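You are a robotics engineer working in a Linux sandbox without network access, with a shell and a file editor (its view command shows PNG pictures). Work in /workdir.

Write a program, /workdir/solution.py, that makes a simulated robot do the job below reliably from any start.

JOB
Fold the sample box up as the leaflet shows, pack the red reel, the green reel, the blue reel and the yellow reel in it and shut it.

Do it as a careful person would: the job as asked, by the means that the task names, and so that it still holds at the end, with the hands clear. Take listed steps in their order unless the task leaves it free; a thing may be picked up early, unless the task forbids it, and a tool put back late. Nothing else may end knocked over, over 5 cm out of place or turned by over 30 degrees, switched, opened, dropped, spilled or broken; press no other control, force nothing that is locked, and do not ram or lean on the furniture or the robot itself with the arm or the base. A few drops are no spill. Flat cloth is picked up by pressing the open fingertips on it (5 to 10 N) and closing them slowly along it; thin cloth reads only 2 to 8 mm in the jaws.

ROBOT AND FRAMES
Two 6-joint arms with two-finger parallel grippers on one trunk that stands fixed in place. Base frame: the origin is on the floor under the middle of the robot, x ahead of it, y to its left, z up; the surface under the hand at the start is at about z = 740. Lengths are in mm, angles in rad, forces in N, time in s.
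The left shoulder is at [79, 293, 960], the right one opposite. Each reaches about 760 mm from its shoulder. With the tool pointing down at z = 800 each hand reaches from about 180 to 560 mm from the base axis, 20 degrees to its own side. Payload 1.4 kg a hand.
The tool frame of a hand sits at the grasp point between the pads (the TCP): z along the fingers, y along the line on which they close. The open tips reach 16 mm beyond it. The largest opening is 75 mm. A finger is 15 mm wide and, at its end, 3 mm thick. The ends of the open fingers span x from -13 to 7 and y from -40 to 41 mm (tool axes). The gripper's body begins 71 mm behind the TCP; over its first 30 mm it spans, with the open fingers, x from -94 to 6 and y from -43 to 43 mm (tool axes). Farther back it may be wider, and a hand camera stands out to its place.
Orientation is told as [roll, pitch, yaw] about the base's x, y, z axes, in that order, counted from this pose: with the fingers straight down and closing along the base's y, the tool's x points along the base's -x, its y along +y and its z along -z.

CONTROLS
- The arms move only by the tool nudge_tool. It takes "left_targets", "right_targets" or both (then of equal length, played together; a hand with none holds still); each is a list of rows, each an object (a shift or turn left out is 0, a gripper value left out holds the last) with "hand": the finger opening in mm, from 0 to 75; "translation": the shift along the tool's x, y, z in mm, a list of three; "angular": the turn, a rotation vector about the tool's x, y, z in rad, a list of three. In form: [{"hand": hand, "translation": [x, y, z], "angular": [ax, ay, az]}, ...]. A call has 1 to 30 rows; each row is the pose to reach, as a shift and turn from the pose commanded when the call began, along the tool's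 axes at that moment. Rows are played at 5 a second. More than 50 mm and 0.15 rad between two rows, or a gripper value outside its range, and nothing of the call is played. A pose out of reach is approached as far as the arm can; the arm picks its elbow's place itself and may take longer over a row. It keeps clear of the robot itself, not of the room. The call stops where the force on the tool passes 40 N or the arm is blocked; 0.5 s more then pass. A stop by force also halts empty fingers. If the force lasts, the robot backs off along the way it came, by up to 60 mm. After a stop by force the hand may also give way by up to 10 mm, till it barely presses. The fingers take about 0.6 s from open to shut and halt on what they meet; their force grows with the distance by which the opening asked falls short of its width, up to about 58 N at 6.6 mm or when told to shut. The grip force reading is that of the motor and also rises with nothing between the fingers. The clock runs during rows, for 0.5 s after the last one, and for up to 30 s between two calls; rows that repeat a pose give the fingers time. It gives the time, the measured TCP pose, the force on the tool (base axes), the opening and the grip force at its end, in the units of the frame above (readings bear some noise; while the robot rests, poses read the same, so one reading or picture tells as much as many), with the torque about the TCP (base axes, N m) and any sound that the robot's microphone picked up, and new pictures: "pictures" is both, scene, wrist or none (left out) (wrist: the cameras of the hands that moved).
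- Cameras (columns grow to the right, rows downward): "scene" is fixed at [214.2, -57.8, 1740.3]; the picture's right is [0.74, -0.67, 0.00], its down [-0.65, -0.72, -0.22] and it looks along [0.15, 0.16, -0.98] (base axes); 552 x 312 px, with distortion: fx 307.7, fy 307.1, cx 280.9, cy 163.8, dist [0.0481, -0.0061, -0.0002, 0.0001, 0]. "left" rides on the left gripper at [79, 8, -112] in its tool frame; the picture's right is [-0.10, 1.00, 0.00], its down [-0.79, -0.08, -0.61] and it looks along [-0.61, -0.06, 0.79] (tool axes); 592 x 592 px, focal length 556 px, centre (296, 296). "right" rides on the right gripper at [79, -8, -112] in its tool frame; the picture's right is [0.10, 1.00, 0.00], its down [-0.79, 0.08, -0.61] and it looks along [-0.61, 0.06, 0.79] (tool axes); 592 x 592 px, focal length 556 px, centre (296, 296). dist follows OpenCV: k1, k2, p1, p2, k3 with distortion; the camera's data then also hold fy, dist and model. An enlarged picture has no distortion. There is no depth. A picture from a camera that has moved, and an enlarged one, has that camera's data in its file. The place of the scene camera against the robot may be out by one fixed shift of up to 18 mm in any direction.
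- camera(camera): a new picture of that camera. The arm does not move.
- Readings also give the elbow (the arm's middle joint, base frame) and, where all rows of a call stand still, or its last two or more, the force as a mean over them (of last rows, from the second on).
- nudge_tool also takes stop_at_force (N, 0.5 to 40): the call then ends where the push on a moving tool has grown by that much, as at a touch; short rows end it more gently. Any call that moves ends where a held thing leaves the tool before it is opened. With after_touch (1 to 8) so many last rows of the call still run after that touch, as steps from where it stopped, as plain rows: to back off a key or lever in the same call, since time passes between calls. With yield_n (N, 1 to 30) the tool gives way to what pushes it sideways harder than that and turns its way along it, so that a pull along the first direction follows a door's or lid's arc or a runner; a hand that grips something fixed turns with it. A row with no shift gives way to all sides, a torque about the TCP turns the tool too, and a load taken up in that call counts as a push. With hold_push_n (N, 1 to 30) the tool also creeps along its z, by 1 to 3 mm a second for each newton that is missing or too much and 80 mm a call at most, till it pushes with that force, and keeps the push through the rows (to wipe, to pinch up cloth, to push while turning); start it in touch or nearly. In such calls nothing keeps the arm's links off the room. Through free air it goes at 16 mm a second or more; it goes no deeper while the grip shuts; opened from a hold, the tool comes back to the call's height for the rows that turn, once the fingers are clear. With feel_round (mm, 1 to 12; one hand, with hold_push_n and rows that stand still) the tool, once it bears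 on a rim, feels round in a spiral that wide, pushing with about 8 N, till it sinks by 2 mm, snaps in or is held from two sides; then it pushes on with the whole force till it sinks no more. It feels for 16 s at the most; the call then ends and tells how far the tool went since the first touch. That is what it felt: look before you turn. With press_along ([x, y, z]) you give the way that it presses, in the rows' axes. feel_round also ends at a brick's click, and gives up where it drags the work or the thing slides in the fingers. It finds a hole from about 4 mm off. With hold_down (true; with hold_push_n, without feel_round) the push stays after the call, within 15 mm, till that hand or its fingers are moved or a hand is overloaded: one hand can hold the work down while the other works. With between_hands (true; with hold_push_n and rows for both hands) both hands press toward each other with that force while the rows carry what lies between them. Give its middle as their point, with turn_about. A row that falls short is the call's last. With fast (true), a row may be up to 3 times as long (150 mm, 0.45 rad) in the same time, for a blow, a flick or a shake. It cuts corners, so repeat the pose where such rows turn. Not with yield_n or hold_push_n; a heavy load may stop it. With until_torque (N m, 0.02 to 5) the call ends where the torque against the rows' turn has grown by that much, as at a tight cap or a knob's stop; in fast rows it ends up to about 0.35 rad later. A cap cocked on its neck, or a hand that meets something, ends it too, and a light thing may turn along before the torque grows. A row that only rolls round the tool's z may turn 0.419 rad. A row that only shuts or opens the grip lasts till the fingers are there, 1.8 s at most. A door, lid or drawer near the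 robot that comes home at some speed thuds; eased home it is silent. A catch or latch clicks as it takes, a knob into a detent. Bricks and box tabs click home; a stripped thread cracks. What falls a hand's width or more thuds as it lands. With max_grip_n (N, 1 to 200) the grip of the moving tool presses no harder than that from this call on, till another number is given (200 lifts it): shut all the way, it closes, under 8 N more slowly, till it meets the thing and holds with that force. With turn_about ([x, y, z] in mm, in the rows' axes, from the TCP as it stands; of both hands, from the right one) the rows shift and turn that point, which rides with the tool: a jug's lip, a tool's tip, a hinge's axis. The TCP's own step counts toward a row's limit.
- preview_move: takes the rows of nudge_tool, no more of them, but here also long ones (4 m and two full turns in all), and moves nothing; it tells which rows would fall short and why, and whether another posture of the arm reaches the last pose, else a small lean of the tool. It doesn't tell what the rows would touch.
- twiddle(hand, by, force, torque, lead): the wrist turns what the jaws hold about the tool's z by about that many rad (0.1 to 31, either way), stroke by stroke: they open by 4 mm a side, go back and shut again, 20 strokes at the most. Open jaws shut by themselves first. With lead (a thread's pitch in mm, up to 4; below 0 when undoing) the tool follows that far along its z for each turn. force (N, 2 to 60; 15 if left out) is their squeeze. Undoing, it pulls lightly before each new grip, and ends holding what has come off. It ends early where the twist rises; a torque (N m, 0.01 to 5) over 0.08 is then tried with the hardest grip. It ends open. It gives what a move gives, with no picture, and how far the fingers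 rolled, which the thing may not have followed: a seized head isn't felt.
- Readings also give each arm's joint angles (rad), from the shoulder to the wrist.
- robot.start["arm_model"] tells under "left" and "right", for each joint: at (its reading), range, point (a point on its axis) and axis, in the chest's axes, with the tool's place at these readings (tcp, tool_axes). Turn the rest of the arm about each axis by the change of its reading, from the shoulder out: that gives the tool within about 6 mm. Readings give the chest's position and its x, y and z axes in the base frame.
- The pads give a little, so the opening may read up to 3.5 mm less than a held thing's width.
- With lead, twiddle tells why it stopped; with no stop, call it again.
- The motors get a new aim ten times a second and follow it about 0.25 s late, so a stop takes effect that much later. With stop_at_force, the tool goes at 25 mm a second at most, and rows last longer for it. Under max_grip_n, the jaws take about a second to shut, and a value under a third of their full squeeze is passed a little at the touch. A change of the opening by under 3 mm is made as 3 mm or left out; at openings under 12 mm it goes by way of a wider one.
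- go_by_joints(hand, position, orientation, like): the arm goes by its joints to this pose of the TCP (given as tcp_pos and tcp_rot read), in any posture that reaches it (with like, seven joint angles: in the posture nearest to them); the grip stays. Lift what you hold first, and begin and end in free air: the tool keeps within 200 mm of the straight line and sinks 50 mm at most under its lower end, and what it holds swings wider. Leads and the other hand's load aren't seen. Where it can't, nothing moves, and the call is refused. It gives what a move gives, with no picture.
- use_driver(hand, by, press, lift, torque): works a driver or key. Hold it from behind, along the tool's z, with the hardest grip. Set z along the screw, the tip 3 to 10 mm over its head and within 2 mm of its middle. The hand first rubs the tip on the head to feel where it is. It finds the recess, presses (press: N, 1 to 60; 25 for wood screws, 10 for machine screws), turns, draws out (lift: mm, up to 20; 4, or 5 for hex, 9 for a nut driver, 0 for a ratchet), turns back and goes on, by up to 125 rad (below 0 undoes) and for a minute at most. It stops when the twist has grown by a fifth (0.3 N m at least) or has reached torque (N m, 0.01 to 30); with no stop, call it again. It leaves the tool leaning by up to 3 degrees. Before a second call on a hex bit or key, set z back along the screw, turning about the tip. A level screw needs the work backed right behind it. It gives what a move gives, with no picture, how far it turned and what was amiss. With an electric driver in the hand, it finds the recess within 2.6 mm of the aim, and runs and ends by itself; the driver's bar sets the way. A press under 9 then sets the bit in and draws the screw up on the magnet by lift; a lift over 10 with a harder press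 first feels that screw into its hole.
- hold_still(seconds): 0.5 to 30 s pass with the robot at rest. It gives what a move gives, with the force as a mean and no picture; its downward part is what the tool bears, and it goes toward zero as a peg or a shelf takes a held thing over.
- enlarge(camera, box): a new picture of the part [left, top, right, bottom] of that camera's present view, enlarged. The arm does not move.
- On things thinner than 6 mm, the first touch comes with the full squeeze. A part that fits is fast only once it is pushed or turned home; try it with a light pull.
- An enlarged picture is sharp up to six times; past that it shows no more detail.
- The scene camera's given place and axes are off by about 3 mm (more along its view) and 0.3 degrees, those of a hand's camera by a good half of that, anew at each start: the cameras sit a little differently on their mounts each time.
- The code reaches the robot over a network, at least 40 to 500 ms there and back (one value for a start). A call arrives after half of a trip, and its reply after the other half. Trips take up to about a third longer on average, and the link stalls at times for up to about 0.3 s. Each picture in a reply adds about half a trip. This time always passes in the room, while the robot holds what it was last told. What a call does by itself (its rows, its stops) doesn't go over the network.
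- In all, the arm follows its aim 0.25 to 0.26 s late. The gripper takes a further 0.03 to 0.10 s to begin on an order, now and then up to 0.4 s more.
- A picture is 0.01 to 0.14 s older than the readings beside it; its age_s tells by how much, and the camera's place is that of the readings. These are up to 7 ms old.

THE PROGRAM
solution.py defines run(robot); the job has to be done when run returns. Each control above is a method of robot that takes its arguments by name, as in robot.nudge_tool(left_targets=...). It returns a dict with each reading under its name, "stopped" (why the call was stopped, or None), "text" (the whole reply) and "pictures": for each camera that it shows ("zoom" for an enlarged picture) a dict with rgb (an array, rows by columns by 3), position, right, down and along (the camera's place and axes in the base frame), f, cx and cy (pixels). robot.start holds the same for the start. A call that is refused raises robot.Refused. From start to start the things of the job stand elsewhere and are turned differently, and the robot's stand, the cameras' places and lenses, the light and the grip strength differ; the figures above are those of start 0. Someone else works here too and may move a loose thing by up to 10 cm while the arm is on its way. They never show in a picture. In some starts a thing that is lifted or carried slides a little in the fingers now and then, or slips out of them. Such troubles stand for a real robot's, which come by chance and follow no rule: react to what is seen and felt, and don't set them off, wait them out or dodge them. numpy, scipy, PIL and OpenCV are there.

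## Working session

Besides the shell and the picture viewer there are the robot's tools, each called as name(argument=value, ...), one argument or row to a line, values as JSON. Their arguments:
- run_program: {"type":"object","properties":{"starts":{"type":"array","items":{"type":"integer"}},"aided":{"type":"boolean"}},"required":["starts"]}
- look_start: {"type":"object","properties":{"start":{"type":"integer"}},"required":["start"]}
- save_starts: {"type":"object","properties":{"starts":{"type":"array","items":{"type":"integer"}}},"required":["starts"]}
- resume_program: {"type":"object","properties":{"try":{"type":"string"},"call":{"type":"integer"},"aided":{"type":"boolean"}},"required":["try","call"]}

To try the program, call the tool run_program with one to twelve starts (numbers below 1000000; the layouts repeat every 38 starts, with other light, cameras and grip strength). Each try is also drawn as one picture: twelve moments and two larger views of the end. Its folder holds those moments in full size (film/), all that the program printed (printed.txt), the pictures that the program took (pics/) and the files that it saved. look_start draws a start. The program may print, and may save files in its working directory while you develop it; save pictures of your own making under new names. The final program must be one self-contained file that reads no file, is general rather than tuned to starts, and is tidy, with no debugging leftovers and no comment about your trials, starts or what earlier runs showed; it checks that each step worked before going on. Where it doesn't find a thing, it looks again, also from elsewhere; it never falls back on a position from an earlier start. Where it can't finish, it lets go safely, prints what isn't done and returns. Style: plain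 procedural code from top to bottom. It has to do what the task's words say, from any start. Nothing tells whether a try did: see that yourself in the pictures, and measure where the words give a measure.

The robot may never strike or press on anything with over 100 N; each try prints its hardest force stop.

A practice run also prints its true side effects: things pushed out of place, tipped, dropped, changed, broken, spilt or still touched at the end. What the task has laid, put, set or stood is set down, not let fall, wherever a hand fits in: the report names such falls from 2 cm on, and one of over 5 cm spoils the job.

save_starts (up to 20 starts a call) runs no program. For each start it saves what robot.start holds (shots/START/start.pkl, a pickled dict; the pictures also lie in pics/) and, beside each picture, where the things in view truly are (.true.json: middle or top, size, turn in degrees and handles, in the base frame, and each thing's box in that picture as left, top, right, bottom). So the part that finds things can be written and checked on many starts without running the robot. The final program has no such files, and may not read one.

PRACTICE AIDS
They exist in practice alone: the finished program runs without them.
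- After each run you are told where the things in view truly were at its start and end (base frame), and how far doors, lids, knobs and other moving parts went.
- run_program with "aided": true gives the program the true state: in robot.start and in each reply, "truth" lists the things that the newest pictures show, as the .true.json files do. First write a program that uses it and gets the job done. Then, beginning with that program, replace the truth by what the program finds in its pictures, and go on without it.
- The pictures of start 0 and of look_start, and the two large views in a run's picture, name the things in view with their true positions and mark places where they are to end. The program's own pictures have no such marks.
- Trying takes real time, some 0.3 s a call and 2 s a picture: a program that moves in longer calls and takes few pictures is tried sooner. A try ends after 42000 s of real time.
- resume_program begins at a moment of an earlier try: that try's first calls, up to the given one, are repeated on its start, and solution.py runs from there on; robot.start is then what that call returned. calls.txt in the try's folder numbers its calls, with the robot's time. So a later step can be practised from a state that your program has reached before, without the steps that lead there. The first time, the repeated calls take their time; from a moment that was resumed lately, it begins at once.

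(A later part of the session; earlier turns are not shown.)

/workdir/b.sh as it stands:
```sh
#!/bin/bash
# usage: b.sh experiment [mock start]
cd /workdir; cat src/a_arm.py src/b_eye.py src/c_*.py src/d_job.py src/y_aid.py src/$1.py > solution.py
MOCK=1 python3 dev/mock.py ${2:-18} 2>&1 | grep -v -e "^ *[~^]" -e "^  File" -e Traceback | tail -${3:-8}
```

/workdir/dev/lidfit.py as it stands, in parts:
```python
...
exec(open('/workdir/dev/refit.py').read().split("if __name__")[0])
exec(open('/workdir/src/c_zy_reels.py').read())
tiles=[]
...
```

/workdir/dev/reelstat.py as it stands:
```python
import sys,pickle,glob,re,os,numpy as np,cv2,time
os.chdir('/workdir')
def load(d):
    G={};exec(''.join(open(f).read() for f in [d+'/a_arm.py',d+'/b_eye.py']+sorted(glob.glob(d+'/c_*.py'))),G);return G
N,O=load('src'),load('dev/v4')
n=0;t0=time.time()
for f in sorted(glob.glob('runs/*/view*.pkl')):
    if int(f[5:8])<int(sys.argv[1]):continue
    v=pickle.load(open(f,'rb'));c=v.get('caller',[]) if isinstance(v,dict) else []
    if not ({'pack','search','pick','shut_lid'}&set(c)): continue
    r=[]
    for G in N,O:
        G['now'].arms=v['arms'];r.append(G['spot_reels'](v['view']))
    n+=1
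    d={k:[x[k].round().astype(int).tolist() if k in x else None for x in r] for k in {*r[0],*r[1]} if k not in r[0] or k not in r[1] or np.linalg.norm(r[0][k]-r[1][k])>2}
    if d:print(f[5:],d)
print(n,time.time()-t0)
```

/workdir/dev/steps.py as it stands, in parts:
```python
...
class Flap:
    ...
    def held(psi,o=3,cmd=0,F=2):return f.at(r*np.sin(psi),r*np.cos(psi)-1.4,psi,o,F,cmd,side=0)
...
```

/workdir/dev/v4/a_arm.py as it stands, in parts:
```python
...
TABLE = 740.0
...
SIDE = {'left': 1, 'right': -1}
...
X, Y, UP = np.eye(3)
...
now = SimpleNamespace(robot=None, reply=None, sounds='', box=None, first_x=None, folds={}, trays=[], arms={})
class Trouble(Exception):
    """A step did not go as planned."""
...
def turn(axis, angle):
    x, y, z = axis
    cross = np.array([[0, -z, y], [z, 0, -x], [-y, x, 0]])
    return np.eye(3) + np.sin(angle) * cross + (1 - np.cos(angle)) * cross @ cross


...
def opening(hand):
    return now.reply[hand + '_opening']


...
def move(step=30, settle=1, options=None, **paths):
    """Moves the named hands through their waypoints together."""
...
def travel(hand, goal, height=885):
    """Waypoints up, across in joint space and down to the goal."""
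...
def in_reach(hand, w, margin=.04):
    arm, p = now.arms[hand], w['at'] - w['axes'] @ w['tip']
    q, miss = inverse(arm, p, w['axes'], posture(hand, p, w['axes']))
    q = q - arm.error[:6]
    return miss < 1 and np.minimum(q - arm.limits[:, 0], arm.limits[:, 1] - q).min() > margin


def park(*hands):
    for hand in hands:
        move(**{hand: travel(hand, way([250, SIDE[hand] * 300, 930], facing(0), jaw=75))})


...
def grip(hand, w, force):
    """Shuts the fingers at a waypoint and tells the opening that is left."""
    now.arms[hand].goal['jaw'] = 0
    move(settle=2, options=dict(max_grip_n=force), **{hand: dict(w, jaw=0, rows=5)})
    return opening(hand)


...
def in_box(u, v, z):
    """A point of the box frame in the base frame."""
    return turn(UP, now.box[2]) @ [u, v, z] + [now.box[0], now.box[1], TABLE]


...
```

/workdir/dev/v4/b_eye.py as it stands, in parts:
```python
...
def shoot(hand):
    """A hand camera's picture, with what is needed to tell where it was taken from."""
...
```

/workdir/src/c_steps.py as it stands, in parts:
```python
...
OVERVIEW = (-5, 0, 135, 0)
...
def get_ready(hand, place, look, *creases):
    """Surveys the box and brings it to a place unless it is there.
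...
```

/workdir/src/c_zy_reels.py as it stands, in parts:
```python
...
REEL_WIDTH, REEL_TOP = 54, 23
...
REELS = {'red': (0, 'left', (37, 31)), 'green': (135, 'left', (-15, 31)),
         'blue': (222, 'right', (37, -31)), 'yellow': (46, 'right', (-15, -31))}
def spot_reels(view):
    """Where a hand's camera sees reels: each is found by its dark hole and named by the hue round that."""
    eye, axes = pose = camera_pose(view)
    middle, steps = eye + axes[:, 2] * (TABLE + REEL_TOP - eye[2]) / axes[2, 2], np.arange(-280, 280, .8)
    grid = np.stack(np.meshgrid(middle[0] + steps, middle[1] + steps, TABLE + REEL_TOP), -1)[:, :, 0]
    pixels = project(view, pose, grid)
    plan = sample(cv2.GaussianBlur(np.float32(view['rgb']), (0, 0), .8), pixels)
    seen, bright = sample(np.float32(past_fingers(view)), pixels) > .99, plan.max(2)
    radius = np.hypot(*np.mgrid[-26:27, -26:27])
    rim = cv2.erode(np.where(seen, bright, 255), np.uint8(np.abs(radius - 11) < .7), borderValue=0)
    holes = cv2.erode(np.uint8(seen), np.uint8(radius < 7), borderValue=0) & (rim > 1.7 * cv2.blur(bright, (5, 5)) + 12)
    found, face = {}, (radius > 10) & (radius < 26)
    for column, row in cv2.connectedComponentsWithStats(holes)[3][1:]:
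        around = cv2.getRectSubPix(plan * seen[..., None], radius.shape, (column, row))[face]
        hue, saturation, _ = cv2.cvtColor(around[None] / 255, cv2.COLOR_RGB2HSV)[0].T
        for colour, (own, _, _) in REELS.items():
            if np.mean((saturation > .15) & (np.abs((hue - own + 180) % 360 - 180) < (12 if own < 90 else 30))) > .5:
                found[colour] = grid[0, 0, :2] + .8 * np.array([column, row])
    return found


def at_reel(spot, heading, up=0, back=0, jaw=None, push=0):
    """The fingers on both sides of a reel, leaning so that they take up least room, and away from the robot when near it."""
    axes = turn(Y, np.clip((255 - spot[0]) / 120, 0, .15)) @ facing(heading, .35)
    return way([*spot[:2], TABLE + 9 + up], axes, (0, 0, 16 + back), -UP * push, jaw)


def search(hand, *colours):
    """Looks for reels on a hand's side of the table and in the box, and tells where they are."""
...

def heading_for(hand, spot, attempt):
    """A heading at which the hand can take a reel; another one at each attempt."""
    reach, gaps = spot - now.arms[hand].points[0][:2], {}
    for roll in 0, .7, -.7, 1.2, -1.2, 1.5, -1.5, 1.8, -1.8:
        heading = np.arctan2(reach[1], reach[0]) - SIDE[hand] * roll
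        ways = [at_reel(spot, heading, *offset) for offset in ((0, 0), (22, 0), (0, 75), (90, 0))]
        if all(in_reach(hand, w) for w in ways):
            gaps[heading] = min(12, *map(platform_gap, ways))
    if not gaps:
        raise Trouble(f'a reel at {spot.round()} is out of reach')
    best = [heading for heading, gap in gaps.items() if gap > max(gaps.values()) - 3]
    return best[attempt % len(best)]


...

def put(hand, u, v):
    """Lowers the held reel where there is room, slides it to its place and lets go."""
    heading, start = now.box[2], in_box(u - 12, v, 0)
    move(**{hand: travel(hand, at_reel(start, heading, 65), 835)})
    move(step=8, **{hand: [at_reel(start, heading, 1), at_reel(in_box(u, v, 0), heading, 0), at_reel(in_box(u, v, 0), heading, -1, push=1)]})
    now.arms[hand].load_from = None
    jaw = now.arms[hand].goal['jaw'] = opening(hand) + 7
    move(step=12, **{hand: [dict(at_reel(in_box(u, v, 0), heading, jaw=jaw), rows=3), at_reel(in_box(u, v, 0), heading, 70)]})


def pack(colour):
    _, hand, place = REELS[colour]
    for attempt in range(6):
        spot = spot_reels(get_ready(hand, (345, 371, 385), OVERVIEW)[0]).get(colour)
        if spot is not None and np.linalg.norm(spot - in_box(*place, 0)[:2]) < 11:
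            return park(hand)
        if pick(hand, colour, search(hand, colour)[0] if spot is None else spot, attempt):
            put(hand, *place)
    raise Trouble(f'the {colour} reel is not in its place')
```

```bash
cd /workdir && python3 - <<'E'
p='src/c_zy_reels.py';s=open(p).read()
s=s.replace('''        around = cv2.getRectSubPix(plan * seen[..., None], radius.shape, (column, row))[face]
        hue, saturation, _ = cv2.cvtColor(around[None] / 255, cv2.COLOR_RGB2HSV)[0].T
''','''        around, shown = (cv2.getRectSubPix(image, radius.shape, (column, row))[face] for image in (plan, np.float32(seen)))
        hue, saturation, _ = cv2.cvtColor(around[None, shown > .5] / 255, cv2.COLOR_RGB2HSV)[0].T
''').replace("else 30))) > .5:","else 30))) > .6:")
a=s.index("def heading_for");b=s.index("def put(")
s=s[:a]+'''def approach(hand, spot, attempt):
    """A heading and an opening with which the hand can take a reel; outside the box another heading at each attempt."""
    u, v, _ = ([*spot, TABLE] - in_box(0, 0, 0)) @ turn(UP, now.box[2])
    if max(abs(u), abs(v)) < 70:
        return now.box[2] - SIDE[hand] * np.pi / 2 * (abs(v) > 40), 64
    reach, gaps = spot - now.arms[hand].points[0][:2], {}
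    for roll in 0, .7, -.7, 1.2, -1.2, 1.5, -1.5, 1.8, -1.8:
        heading = np.arctan2(reach[1], reach[0]) - SIDE[hand] * roll
        ways = [at_reel(spot, heading, *offset) for offset in ((0, 0), (22, 0), (0, 75), (90, 0))]
        if all(in_reach(hand, w) for w in ways):
            gaps[heading] = min(12, *map(platform_gap, ways))
    if not gaps:
        raise Trouble(f'a reel at {spot.round()} is out of reach')
    best = [heading for heading, gap in gaps.items() if gap > max(gaps.values()) - 3]
    return best[attempt % len(best)], 75


def pick(hand, colour, spot, attempt):
    """Looks at a reel from close by until it is under the fingers and takes it; tells whether it is held."""
    for _ in range(4):
        heading, jaw = approach(hand, spot, attempt)
        move(settle=2, **{hand: travel(hand, at_reel(spot, heading, 0, 75, jaw), 835)})
        last, spot = spot, spot_reels(shoot(hand)).get(colour)
        if spot is None:
            spot, = search(hand, colour)
        elif np.linalg.norm(spot - last) < 12:
            move(step=15, **{hand: [at_reel(spot, heading, 22), at_reel(spot, heading)]})
            width = grip(hand, at_reel(spot, heading), 25)
            if abs(width - REEL_WIDTH + 1) < 5:
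                now.arms[hand].load_from = at_reel(spot, heading)
                move(step=15, **{hand: at_reel(spot, heading, 70)})
                return opening(hand) > REEL_WIDTH - 6
            move(**{hand: [at_reel(spot, heading, jaw=jaw), at_reel(spot, heading, 70)]})
            break
    return False


'''+s[b:]
a=s.index("def pack(")
s=s[:a]+'''def pack(colour):
    _, hand, place = REELS[colour]
    for attempt in range(6):
        seen = [spots[colour] for spots in map(spot_reels, get_ready(hand, (345, 371, 385), OVERVIEW)) if colour in spots]
        spot = (seen or search(hand, colour))[-1]
        if np.linalg.norm(spot - in_box(*place, 0)[:2]) < 11:
            return park(hand)
        if pick(hand, colour, spot, attempt):
            put(hand, *place)
    raise Trouble(f'the {colour} reel is not in its place')
'''
open(p,'w').write(s)
E
python3 dev/reelstat.py 60 | cut -c1-170 | tail -30
for n in 0 1 2 3 4 5 6 7 8 9; do echo "-- $n"; ./b.sh e0 $n 400 | grep -v -e '^==' | tail -6 | cut -c1-150; done
```

```text
105_start3/view653.pkl {'red': [[503, 372], None]}
105_start3/view689.pkl {'green': [[511, 377], None]}
105_start3/view754.pkl {'red': [[413, 35], None]}
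105_start3/view802.pkl {'red': [[413, 34], None]}
107_start3/view631.pkl {'red': [[502, 375], [503, 373]]}
107_start3/view665.pkl {'green': [[511, 376], None]}
113_start12/view36.pkl {'green': [[336, 435], None], 'red': [[315, 351], [317, 351]]}
113_start4/view39.pkl {'green': [[454, 364], [454, 362]]}
113_start4/view674.pkl {'red': [[395, 36], None]}
113_start4/view685.pkl {'red': [[395, 36], None]}
113_start4/view729.pkl {'yellow': [[491, -186], [493, -187]]}
113_start4/view744.pkl {'red': [[398, 37], None]}
113_start4/view755.pkl {'red': [[409, 36], None]}
119_start12/view1150.pkl {'red': [[314, 352], None]}
119_start12/view1200.pkl {'blue': [[400, -15], None]}
119_start12/view1218.pkl {'red': [[397, 45], None]}
119_start12/view1248.pkl {'green': [[440, 70], None]}
119_start12/view36.pkl {'green': [[336, 434], None], 'red': [[316, 352], None]}
119_start2/view41.pkl {'green': [[382, 214], None]}
119_start2/view44.pkl {'yellow': [[434, -366], None]}
119_start8/view790.pkl {'yellow': [[401, -394], None]}
228 19.385231733322144
-- 0
   ARMS 717 10 [[356.0, 36.0, 904.0], [288.0, -16.0, 784.0]] ([(3, -22, -25, 20), (3, -84, 65, -62)], [319.0, 6.0, 901.0])
   ARMS 718 5 [[351.0, 36.0, 901.0], [288.0, -16.0, 784.0]] ([(3, -22, -25, 20), (3, -84, 65, -62)], [314.0, 6.0, 898.0])
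   ARMS 719 3 [[346.0, 36.0, 897.0], [288.0, -16.0, 784.0]] ([(3, -22, -25, 20), (3, -84, 65, -62)], [309.0, 6.0, 895.0])
   ARMS 720 2 [[341.0, 36.0, 894.0], [288.0, -16.0, 784.0]] ([(3, -22, -25, 20), (3, -84, 65, -62)], [305.0, 7.0, 891.0])
The box is folded, packed and shut.
mock ok 766 calls
-- 1
   ARMS 675 10 [[356.0, 36.0, 904.0], [288.0, -16.0, 784.0]] ([(3, -22, -25, 20), (3, -84, 65, -62)], [319.0, 6.0, 901.0])
   ARMS 676 5 [[351.0, 36.0, 901.0], [288.0, -16.0, 784.0]] ([(3, -22, -25, 20), (3, -84, 65, -62)], [314.0, 6.0, 898.0])
   ARMS 677 3 [[346.0, 36.0, 897.0], [288.0, -16.0, 784.0]] ([(3, -22, -25, 20), (3, -84, 65, -62)], [309.0, 6.0, 895.0])
   ARMS 678 2 [[341.0, 36.0, 894.0], [288.0, -16.0, 784.0]] ([(3, -22, -25, 20), (3, -84, 65, -62)], [305.0, 7.0, 891.0])
The box is folded, packed and shut.
mock ok 724 calls
-- 2
   ARMS 692 10 [[356.0, 36.0, 904.0], [288.0, -16.0, 784.0]] ([(3, -22, -25, 20), (3, -84, 65, -62)], [319.0, 6.0, 901.0])
   ARMS 693 5 [[351.0, 36.0, 901.0], [288.0, -16.0, 784.0]] ([(3, -22, -25, 20), (3, -84, 65, -62)], [314.0, 6.0, 898.0])
   ARMS 694 3 [[346.0, 36.0, 897.0], [288.0, -16.0, 784.0]] ([(3, -22, -25, 20), (3, -84, 65, -62)], [309.0, 6.0, 895.0])
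   ARMS 695 2 [[341.0, 36.0, 894.0], [288.0, -16.0, 784.0]] ([(3, -22, -25, 20), (3, -84, 65, -62)], [305.0, 7.0, 891.0])
The box is folded, packed and shut.
mock ok 741 calls
-- 3
   ARMS 688 10 [[356.0, 36.0, 904.0], [288.0, -16.0, 784.0]] ([(3, -22, -25, 20), (3, -84, 65, -62)], [319.0, 6.0, 901.0])
   ARMS 689 5 [[351.0, 36.0, 901.0], [288.0, -16.0, 784.0]] ([(3, -22, -25, 20), (3, -84, 65, -62)], [314.0, 6.0, 898.0])
   ARMS 690 3 [[346.0, 36.0, 897.0], [288.0, -16.0, 784.0]] ([(3, -22, -25, 20), (3, -84, 65, -62)], [309.0, 6.0, 895.0])
   ARMS 691 2 [[341.0, 36.0, 894.0], [288.0, -16.0, 784.0]] ([(3, -22, -25, 20), (3, -84, 65, -62)], [305.0, 7.0, 891.0])
The box is folded, packed and shut.
mock ok 737 calls
-- 4
   ARMS 706 10 [[356.0, 39.0, 903.0], [288.0, -13.0, 784.0]] ([(3, -22, -25, 20), (3, -84, 65, -62)], [319.0, 9.0, 901.0])
   ARMS 707 5 [[351.0, 39.0, 900.0], [288.0, -13.0, 784.0]] ([(3, -22, -25, 20), (3, -84, 65, -62)], [314.0, 9.0, 898.0])
   ARMS 708 3 [[346.0, 39.0, 897.0], [288.0, -13.0, 784.0]] ([(3, -22, -25, 20), (3, -84, 65, -62)], [309.0, 9.0, 895.0])
   ARMS 709 2 [[341.0, 39.0, 894.0], [288.0, -13.0, 784.0]] ([(3, -22, -25, 20), (3, -84, 65, -62)], [305.0, 10.0, 891.0])
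The box is folded, packed and shut.
mock ok 755 calls
-- 5
   ARMS 717 10 [[356.0, 36.0, 904.0], [288.0, -16.0, 784.0]] ([(3, -22, -25, 20), (3, -84, 65, -62)], [319.0, 6.0, 901.0])
   ARMS 718 5 [[351.0, 36.0, 901.0], [288.0, -16.0, 784.0]] ([(3, -22, -25, 20), (3, -84, 65, -62)], [314.0, 6.0, 898.0])
   ARMS 719 3 [[346.0, 36.0, 897.0], [288.0, -16.0, 784.0]] ([(3, -22, -25, 20), (3, -84, 65, -62)], [309.0, 6.0, 895.0])
   ARMS 720 2 [[341.0, 36.0, 894.0], [288.0, -16.0, 784.0]] ([(3, -22, -25, 20), (3, -84, 65, -62)], [305.0, 7.0, 891.0])
The box is folded, packed and shut.
mock ok 766 calls
-- 6
   ARMS 676 10 [[356.0, 36.0, 904.0], [288.0, -16.0, 784.0]] ([(3, -22, -25, 20), (3, -84, 65, -62)], [319.0, 6.0, 901.0])
   ARMS 677 5 [[351.0, 36.0, 901.0], [288.0, -16.0, 784.0]] ([(3, -22, -25, 20), (3, -84, 65, -62)], [314.0, 6.0, 898.0])
   ARMS 678 3 [[346.0, 36.0, 897.0], [288.0, -16.0, 784.0]] ([(3, -22, -25, 20), (3, -84, 65, -62)], [309.0, 6.0, 895.0])
   ARMS 679 2 [[341.0, 36.0, 894.0], [288.0, -16.0, 784.0]] ([(3, -22, -25, 20), (3, -84, 65, -62)], [305.0, 7.0, 891.0])
The box is folded, packed and shut.
mock ok 725 calls
-- 7
   ARMS 679 10 [[356.0, 36.0, 904.0], [288.0, -16.0, 784.0]] ([(3, -22, -25, 20), (3, -84, 65, -62)], [319.0, 6.0, 901.0])
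   ARMS 680 5 [[351.0, 36.0, 901.0], [288.0, -16.0, 784.0]] ([(3, -22, -25, 20), (3, -84, 65, -62)], [314.0, 6.0, 898.0])
   ARMS 681 3 [[346.0, 36.0, 897.0], [288.0, -16.0, 784.0]] ([(3, -22, -25, 20), (3, -84, 65, -62)], [309.0, 6.0, 895.0])
   ARMS 682 2 [[341.0, 36.0, 894.0], [288.0, -16.0, 784.0]] ([(3, -22, -25, 20), (3, -84, 65, -62)], [305.0, 7.0, 891.0])
The box is folded, packed and shut.
mock ok 728 calls
-- 8
   ARMS 716 10 [[356.0, 36.0, 904.0], [288.0, -16.0, 784.0]] ([(3, -22, -25, 20), (3, -84, 65, -62)], [319.0, 6.0, 901.0])
   ARMS 717 5 [[351.0, 36.0, 901.0], [288.0, -16.0, 784.0]] ([(3, -22, -25, 20), (3, -84, 65, -62)], [314.0, 6.0, 898.0])
   ARMS 718 3 [[346.0, 36.0, 897.0], [288.0, -16.0, 784.0]] ([(3, -22, -25, 20), (3, -84, 65, -62)], [309.0, 6.0, 895.0])
   ARMS 719 2 [[341.0, 36.0, 894.0], [288.0, -16.0, 784.0]] ([(3, -22, -25, 20), (3, -84, 65, -62)], [305.0, 7.0, 891.0])
The box is folded, packed and shut.
mock ok 765 calls
-- 9
   ARMS 700 10 [[356.0, 36.0, 904.0], [288.0, -16.0, 784.0]] ([(3, -22, -25, 20), (3, -84, 65, -62)], [319.0, 6.0, 901.0])
   ARMS 701 5 [[351.0, 36.0, 901.0], [288.0, -16.0, 784.0]] ([(3, -22, -25, 20), (3, -84, 65, -62)], [314.0, 6.0, 898.0])
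   ARMS 702 3 [[346.0, 36.0, 897.0], [288.0, -16.0, 784.0]] ([(3, -22, -25, 20), (3, -84, 65, -62)], [309.0, 6.0, 895.0])
   ARMS 703 2 [[341.0, 36.0, 894.0], [288.0, -16.0, 784.0]] ([(3, -22, -25, 20), (3, -84, 65, -62)], [305.0, 7.0, 891.0])
The box is folded, packed and shut.
mock ok 749 calls
```

```bash
cd /workdir && for n in 2 10 11 12 13 14 15 16 17 18 19; do echo "-- $n $(GAP=0 NOPUSH=1 ./b.sh e0 $n 400 | grep -v -e '^==' -e '^The box' | tail -4 | cut -c1-130)"; done; ./b.sh e0 7 1
```

```text
-- 2    ARMS 249 -5 [[338.0, 47.0, 751.0], [243.0, -52.0, 783.0]] ([(3, -84, 65, -62), (3, -2, 66, -69)], [283.0, -6.0, 846.0])
   ARMS 251 -1 [[338.0, 47.0, 751.0], [288.0, -67.0, 782.0]] ([(3, -84, 65, -62), (3, -2, 66, -69)], [283.0, -6.0, 846.0])
   ARMS 253 -3 [[338.0, 47.0, 751.0], [286.0, -66.0, 783.0]] ([(3, -84, 65, -62), (3, -2, 66, -69)], [283.0, -6.0, 846.0])
mock ok 741 calls
-- 10    ARMS 247 -5 [[338.0, 47.0, 751.0], [243.0, -52.0, 783.0]] ([(3, -84, 65, -62), (3, -2, 66, -69)], [283.0, -6.0, 846.0])
   ARMS 249 -1 [[338.0, 47.0, 751.0], [288.0, -66.0, 782.0]] ([(3, -84, 65, -62), (3, -2, 66, -69)], [283.0, -6.0, 846.0])
   ARMS 251 -3 [[338.0, 47.0, 751.0], [286.0, -66.0, 783.0]] ([(3, -84, 65, -62), (3, -2, 66, -69)], [283.0, -6.0, 846.0])
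mock ok 739 calls
-- 11    ARMS 262 -5 [[338.0, 50.0, 751.0], [243.0, -49.0, 783.0]] ([(3, -84, 65, -62), (3, -2, 66, -69)], [283.0, -4.0, 846.0])
   ARMS 264 -1 [[338.0, 50.0, 751.0], [288.0, -64.0, 782.0]] ([(3, -84, 65, -62), (3, -2, 66, -69)], [283.0, -4.0, 846.0])
   ARMS 266 -3 [[338.0, 50.0, 751.0], [286.0, -64.0, 783.0]] ([(3, -84, 65, -62), (3, -2, 66, -69)], [283.0, -4.0, 846.0])
mock ok 766 calls
-- 12    ARMS 260 -5 [[338.0, 64.0, 751.0], [247.0, -31.0, 783.0]] ([(3, -84, 65, -62), (3, -2, 66, -69)], [283.0, 11.0, 847.0])
   ARMS 262 -1 [[338.0, 64.0, 751.0], [288.0, -49.0, 782.0]] ([(3, -84, 65, -62), (3, -2, 66, -69)], [283.0, 11.0, 847.0])
   ARMS 264 -3 [[338.0, 64.0, 751.0], [285.0, -49.0, 782.0]] ([(3, -84, 65, -62), (3, -2, 66, -69)], [283.0, 11.0, 847.0])
mock ok 751 calls
-- 13    ARMS 258 -5 [[338.0, 47.0, 751.0], [243.0, -52.0, 783.0]] ([(3, -84, 65, -62), (3, -2, 66, -69)], [283.0, -6.0, 846.0])
   ARMS 260 -1 [[338.0, 47.0, 751.0], [288.0, -67.0, 782.0]] ([(3, -84, 65, -62), (3, -2, 66, -69)], [283.0, -6.0, 846.0])
   ARMS 262 -3 [[338.0, 47.0, 751.0], [286.0, -66.0, 783.0]] ([(3, -84, 65, -62), (3, -2, 66, -69)], [283.0, -6.0, 846.0])
mock ok 749 calls
-- 14    ARMS 231 -5 [[338.0, 47.0, 751.0], [243.0, -52.0, 783.0]] ([(3, -84, 65, -62), (3, -2, 66, -69)], [283.0, -6.0, 846.0])
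   ARMS 233 -1 [[338.0, 47.0, 751.0], [288.0, -66.0, 782.0]] ([(3, -84, 65, -62), (3, -2, 66, -69)], [283.0, -6.0, 846.0])
   ARMS 235 -3 [[338.0, 47.0, 751.0], [286.0, -66.0, 783.0]] ([(3, -84, 65, -62), (3, -2, 66, -69)], [283.0, -6.0, 846.0])
mock ok 735 calls
-- 15    ARMS 236 -5 [[338.0, 47.0, 751.0], [243.0, -52.0, 783.0]] ([(3, -84, 65, -62), (3, -2, 66, -69)], [283.0, -6.0, 846.0])
   ARMS 238 -1 [[338.0, 47.0, 751.0], [288.0, -67.0, 782.0]] ([(3, -84, 65, -62), (3, -2, 66, -69)], [283.0, -6.0, 846.0])
   ARMS 240 -3 [[338.0, 47.0, 751.0], [286.0, -66.0, 783.0]] ([(3, -84, 65, -62), (3, -2, 66, -69)], [283.0, -6.0, 846.0])
mock ok 727 calls
-- 16    ARMS 252 -5 [[338.0, 47.0, 751.0], [243.0, -52.0, 783.0]] ([(3, -84, 65, -62), (3, -2, 66, -69)], [283.0, -6.0, 846.0])
   ARMS 254 -1 [[338.0, 47.0, 751.0], [288.0, -67.0, 782.0]] ([(3, -84, 65, -62), (3, -2, 66, -69)], [283.0, -6.0, 846.0])
   ARMS 256 -3 [[338.0, 47.0, 751.0], [286.0, -66.0, 783.0]] ([(3, -84, 65, -62), (3, -2, 66, -69)], [283.0, -6.0, 846.0])
mock ok 767 calls
-- 17    ARMS 233 -5 [[338.0, 47.0, 751.0], [243.0, -52.0, 783.0]] ([(3, -84, 65, -62), (3, -2, 66, -69)], [283.0, -6.0, 846.0])
   ARMS 235 -1 [[338.0, 47.0, 751.0], [288.0, -67.0, 782.0]] ([(3, -84, 65, -62), (3, -2, 66, -69)], [283.0, -6.0, 846.0])
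   ARMS 237 -3 [[338.0, 47.0, 751.0], [286.0, -66.0, 783.0]] ([(3, -84, 65, -62), (3, -2, 66, -69)], [283.0, -6.0, 846.0])
mock ok 724 calls
-- 18    ARMS 235 -5 [[338.0, 47.0, 751.0], [247.0, -49.0, 783.0]] ([(3, -84, 65, -62), (3, -2, 66, -69)], [283.0, -6.0, 846.0])
   ARMS 237 -1 [[338.0, 47.0, 751.0], [288.0, -66.0, 782.0]] ([(3, -84, 65, -62), (3, -2, 66, -69)], [283.0, -6.0, 846.0])
   ARMS 239 -3 [[338.0, 47.0, 751.0], [286.0, -66.0, 783.0]] ([(3, -84, 65, -62), (3, -2, 66, -69)], [283.0, -6.0, 846.0])
mock ok 726 calls
-- 19    ARMS 236 -5 [[320.0, 53.0, 751.0], [229.0, -43.0, 783.0]] ([(3, -84, 65, -62), (3, -2, 66, -69)], [265.0, -0.0, 847.0])
   ARMS 238 -3 [[320.0, 53.0, 751.0], [270.0, -60.0, 782.0]] ([(1, 80, -12, -14), (1, -87, 20, 10)], [370.0, 34.0, 935.0])
   ARMS 240 -3 [[320.0, 53.0, 751.0], [268.0, -61.0, 783.0]] ([(3, -84, 65, -62), (3, -2, 66, -69)], [265.0, -0.0, 847.0])
mock ok 727 calls
mock ok 728 calls
```

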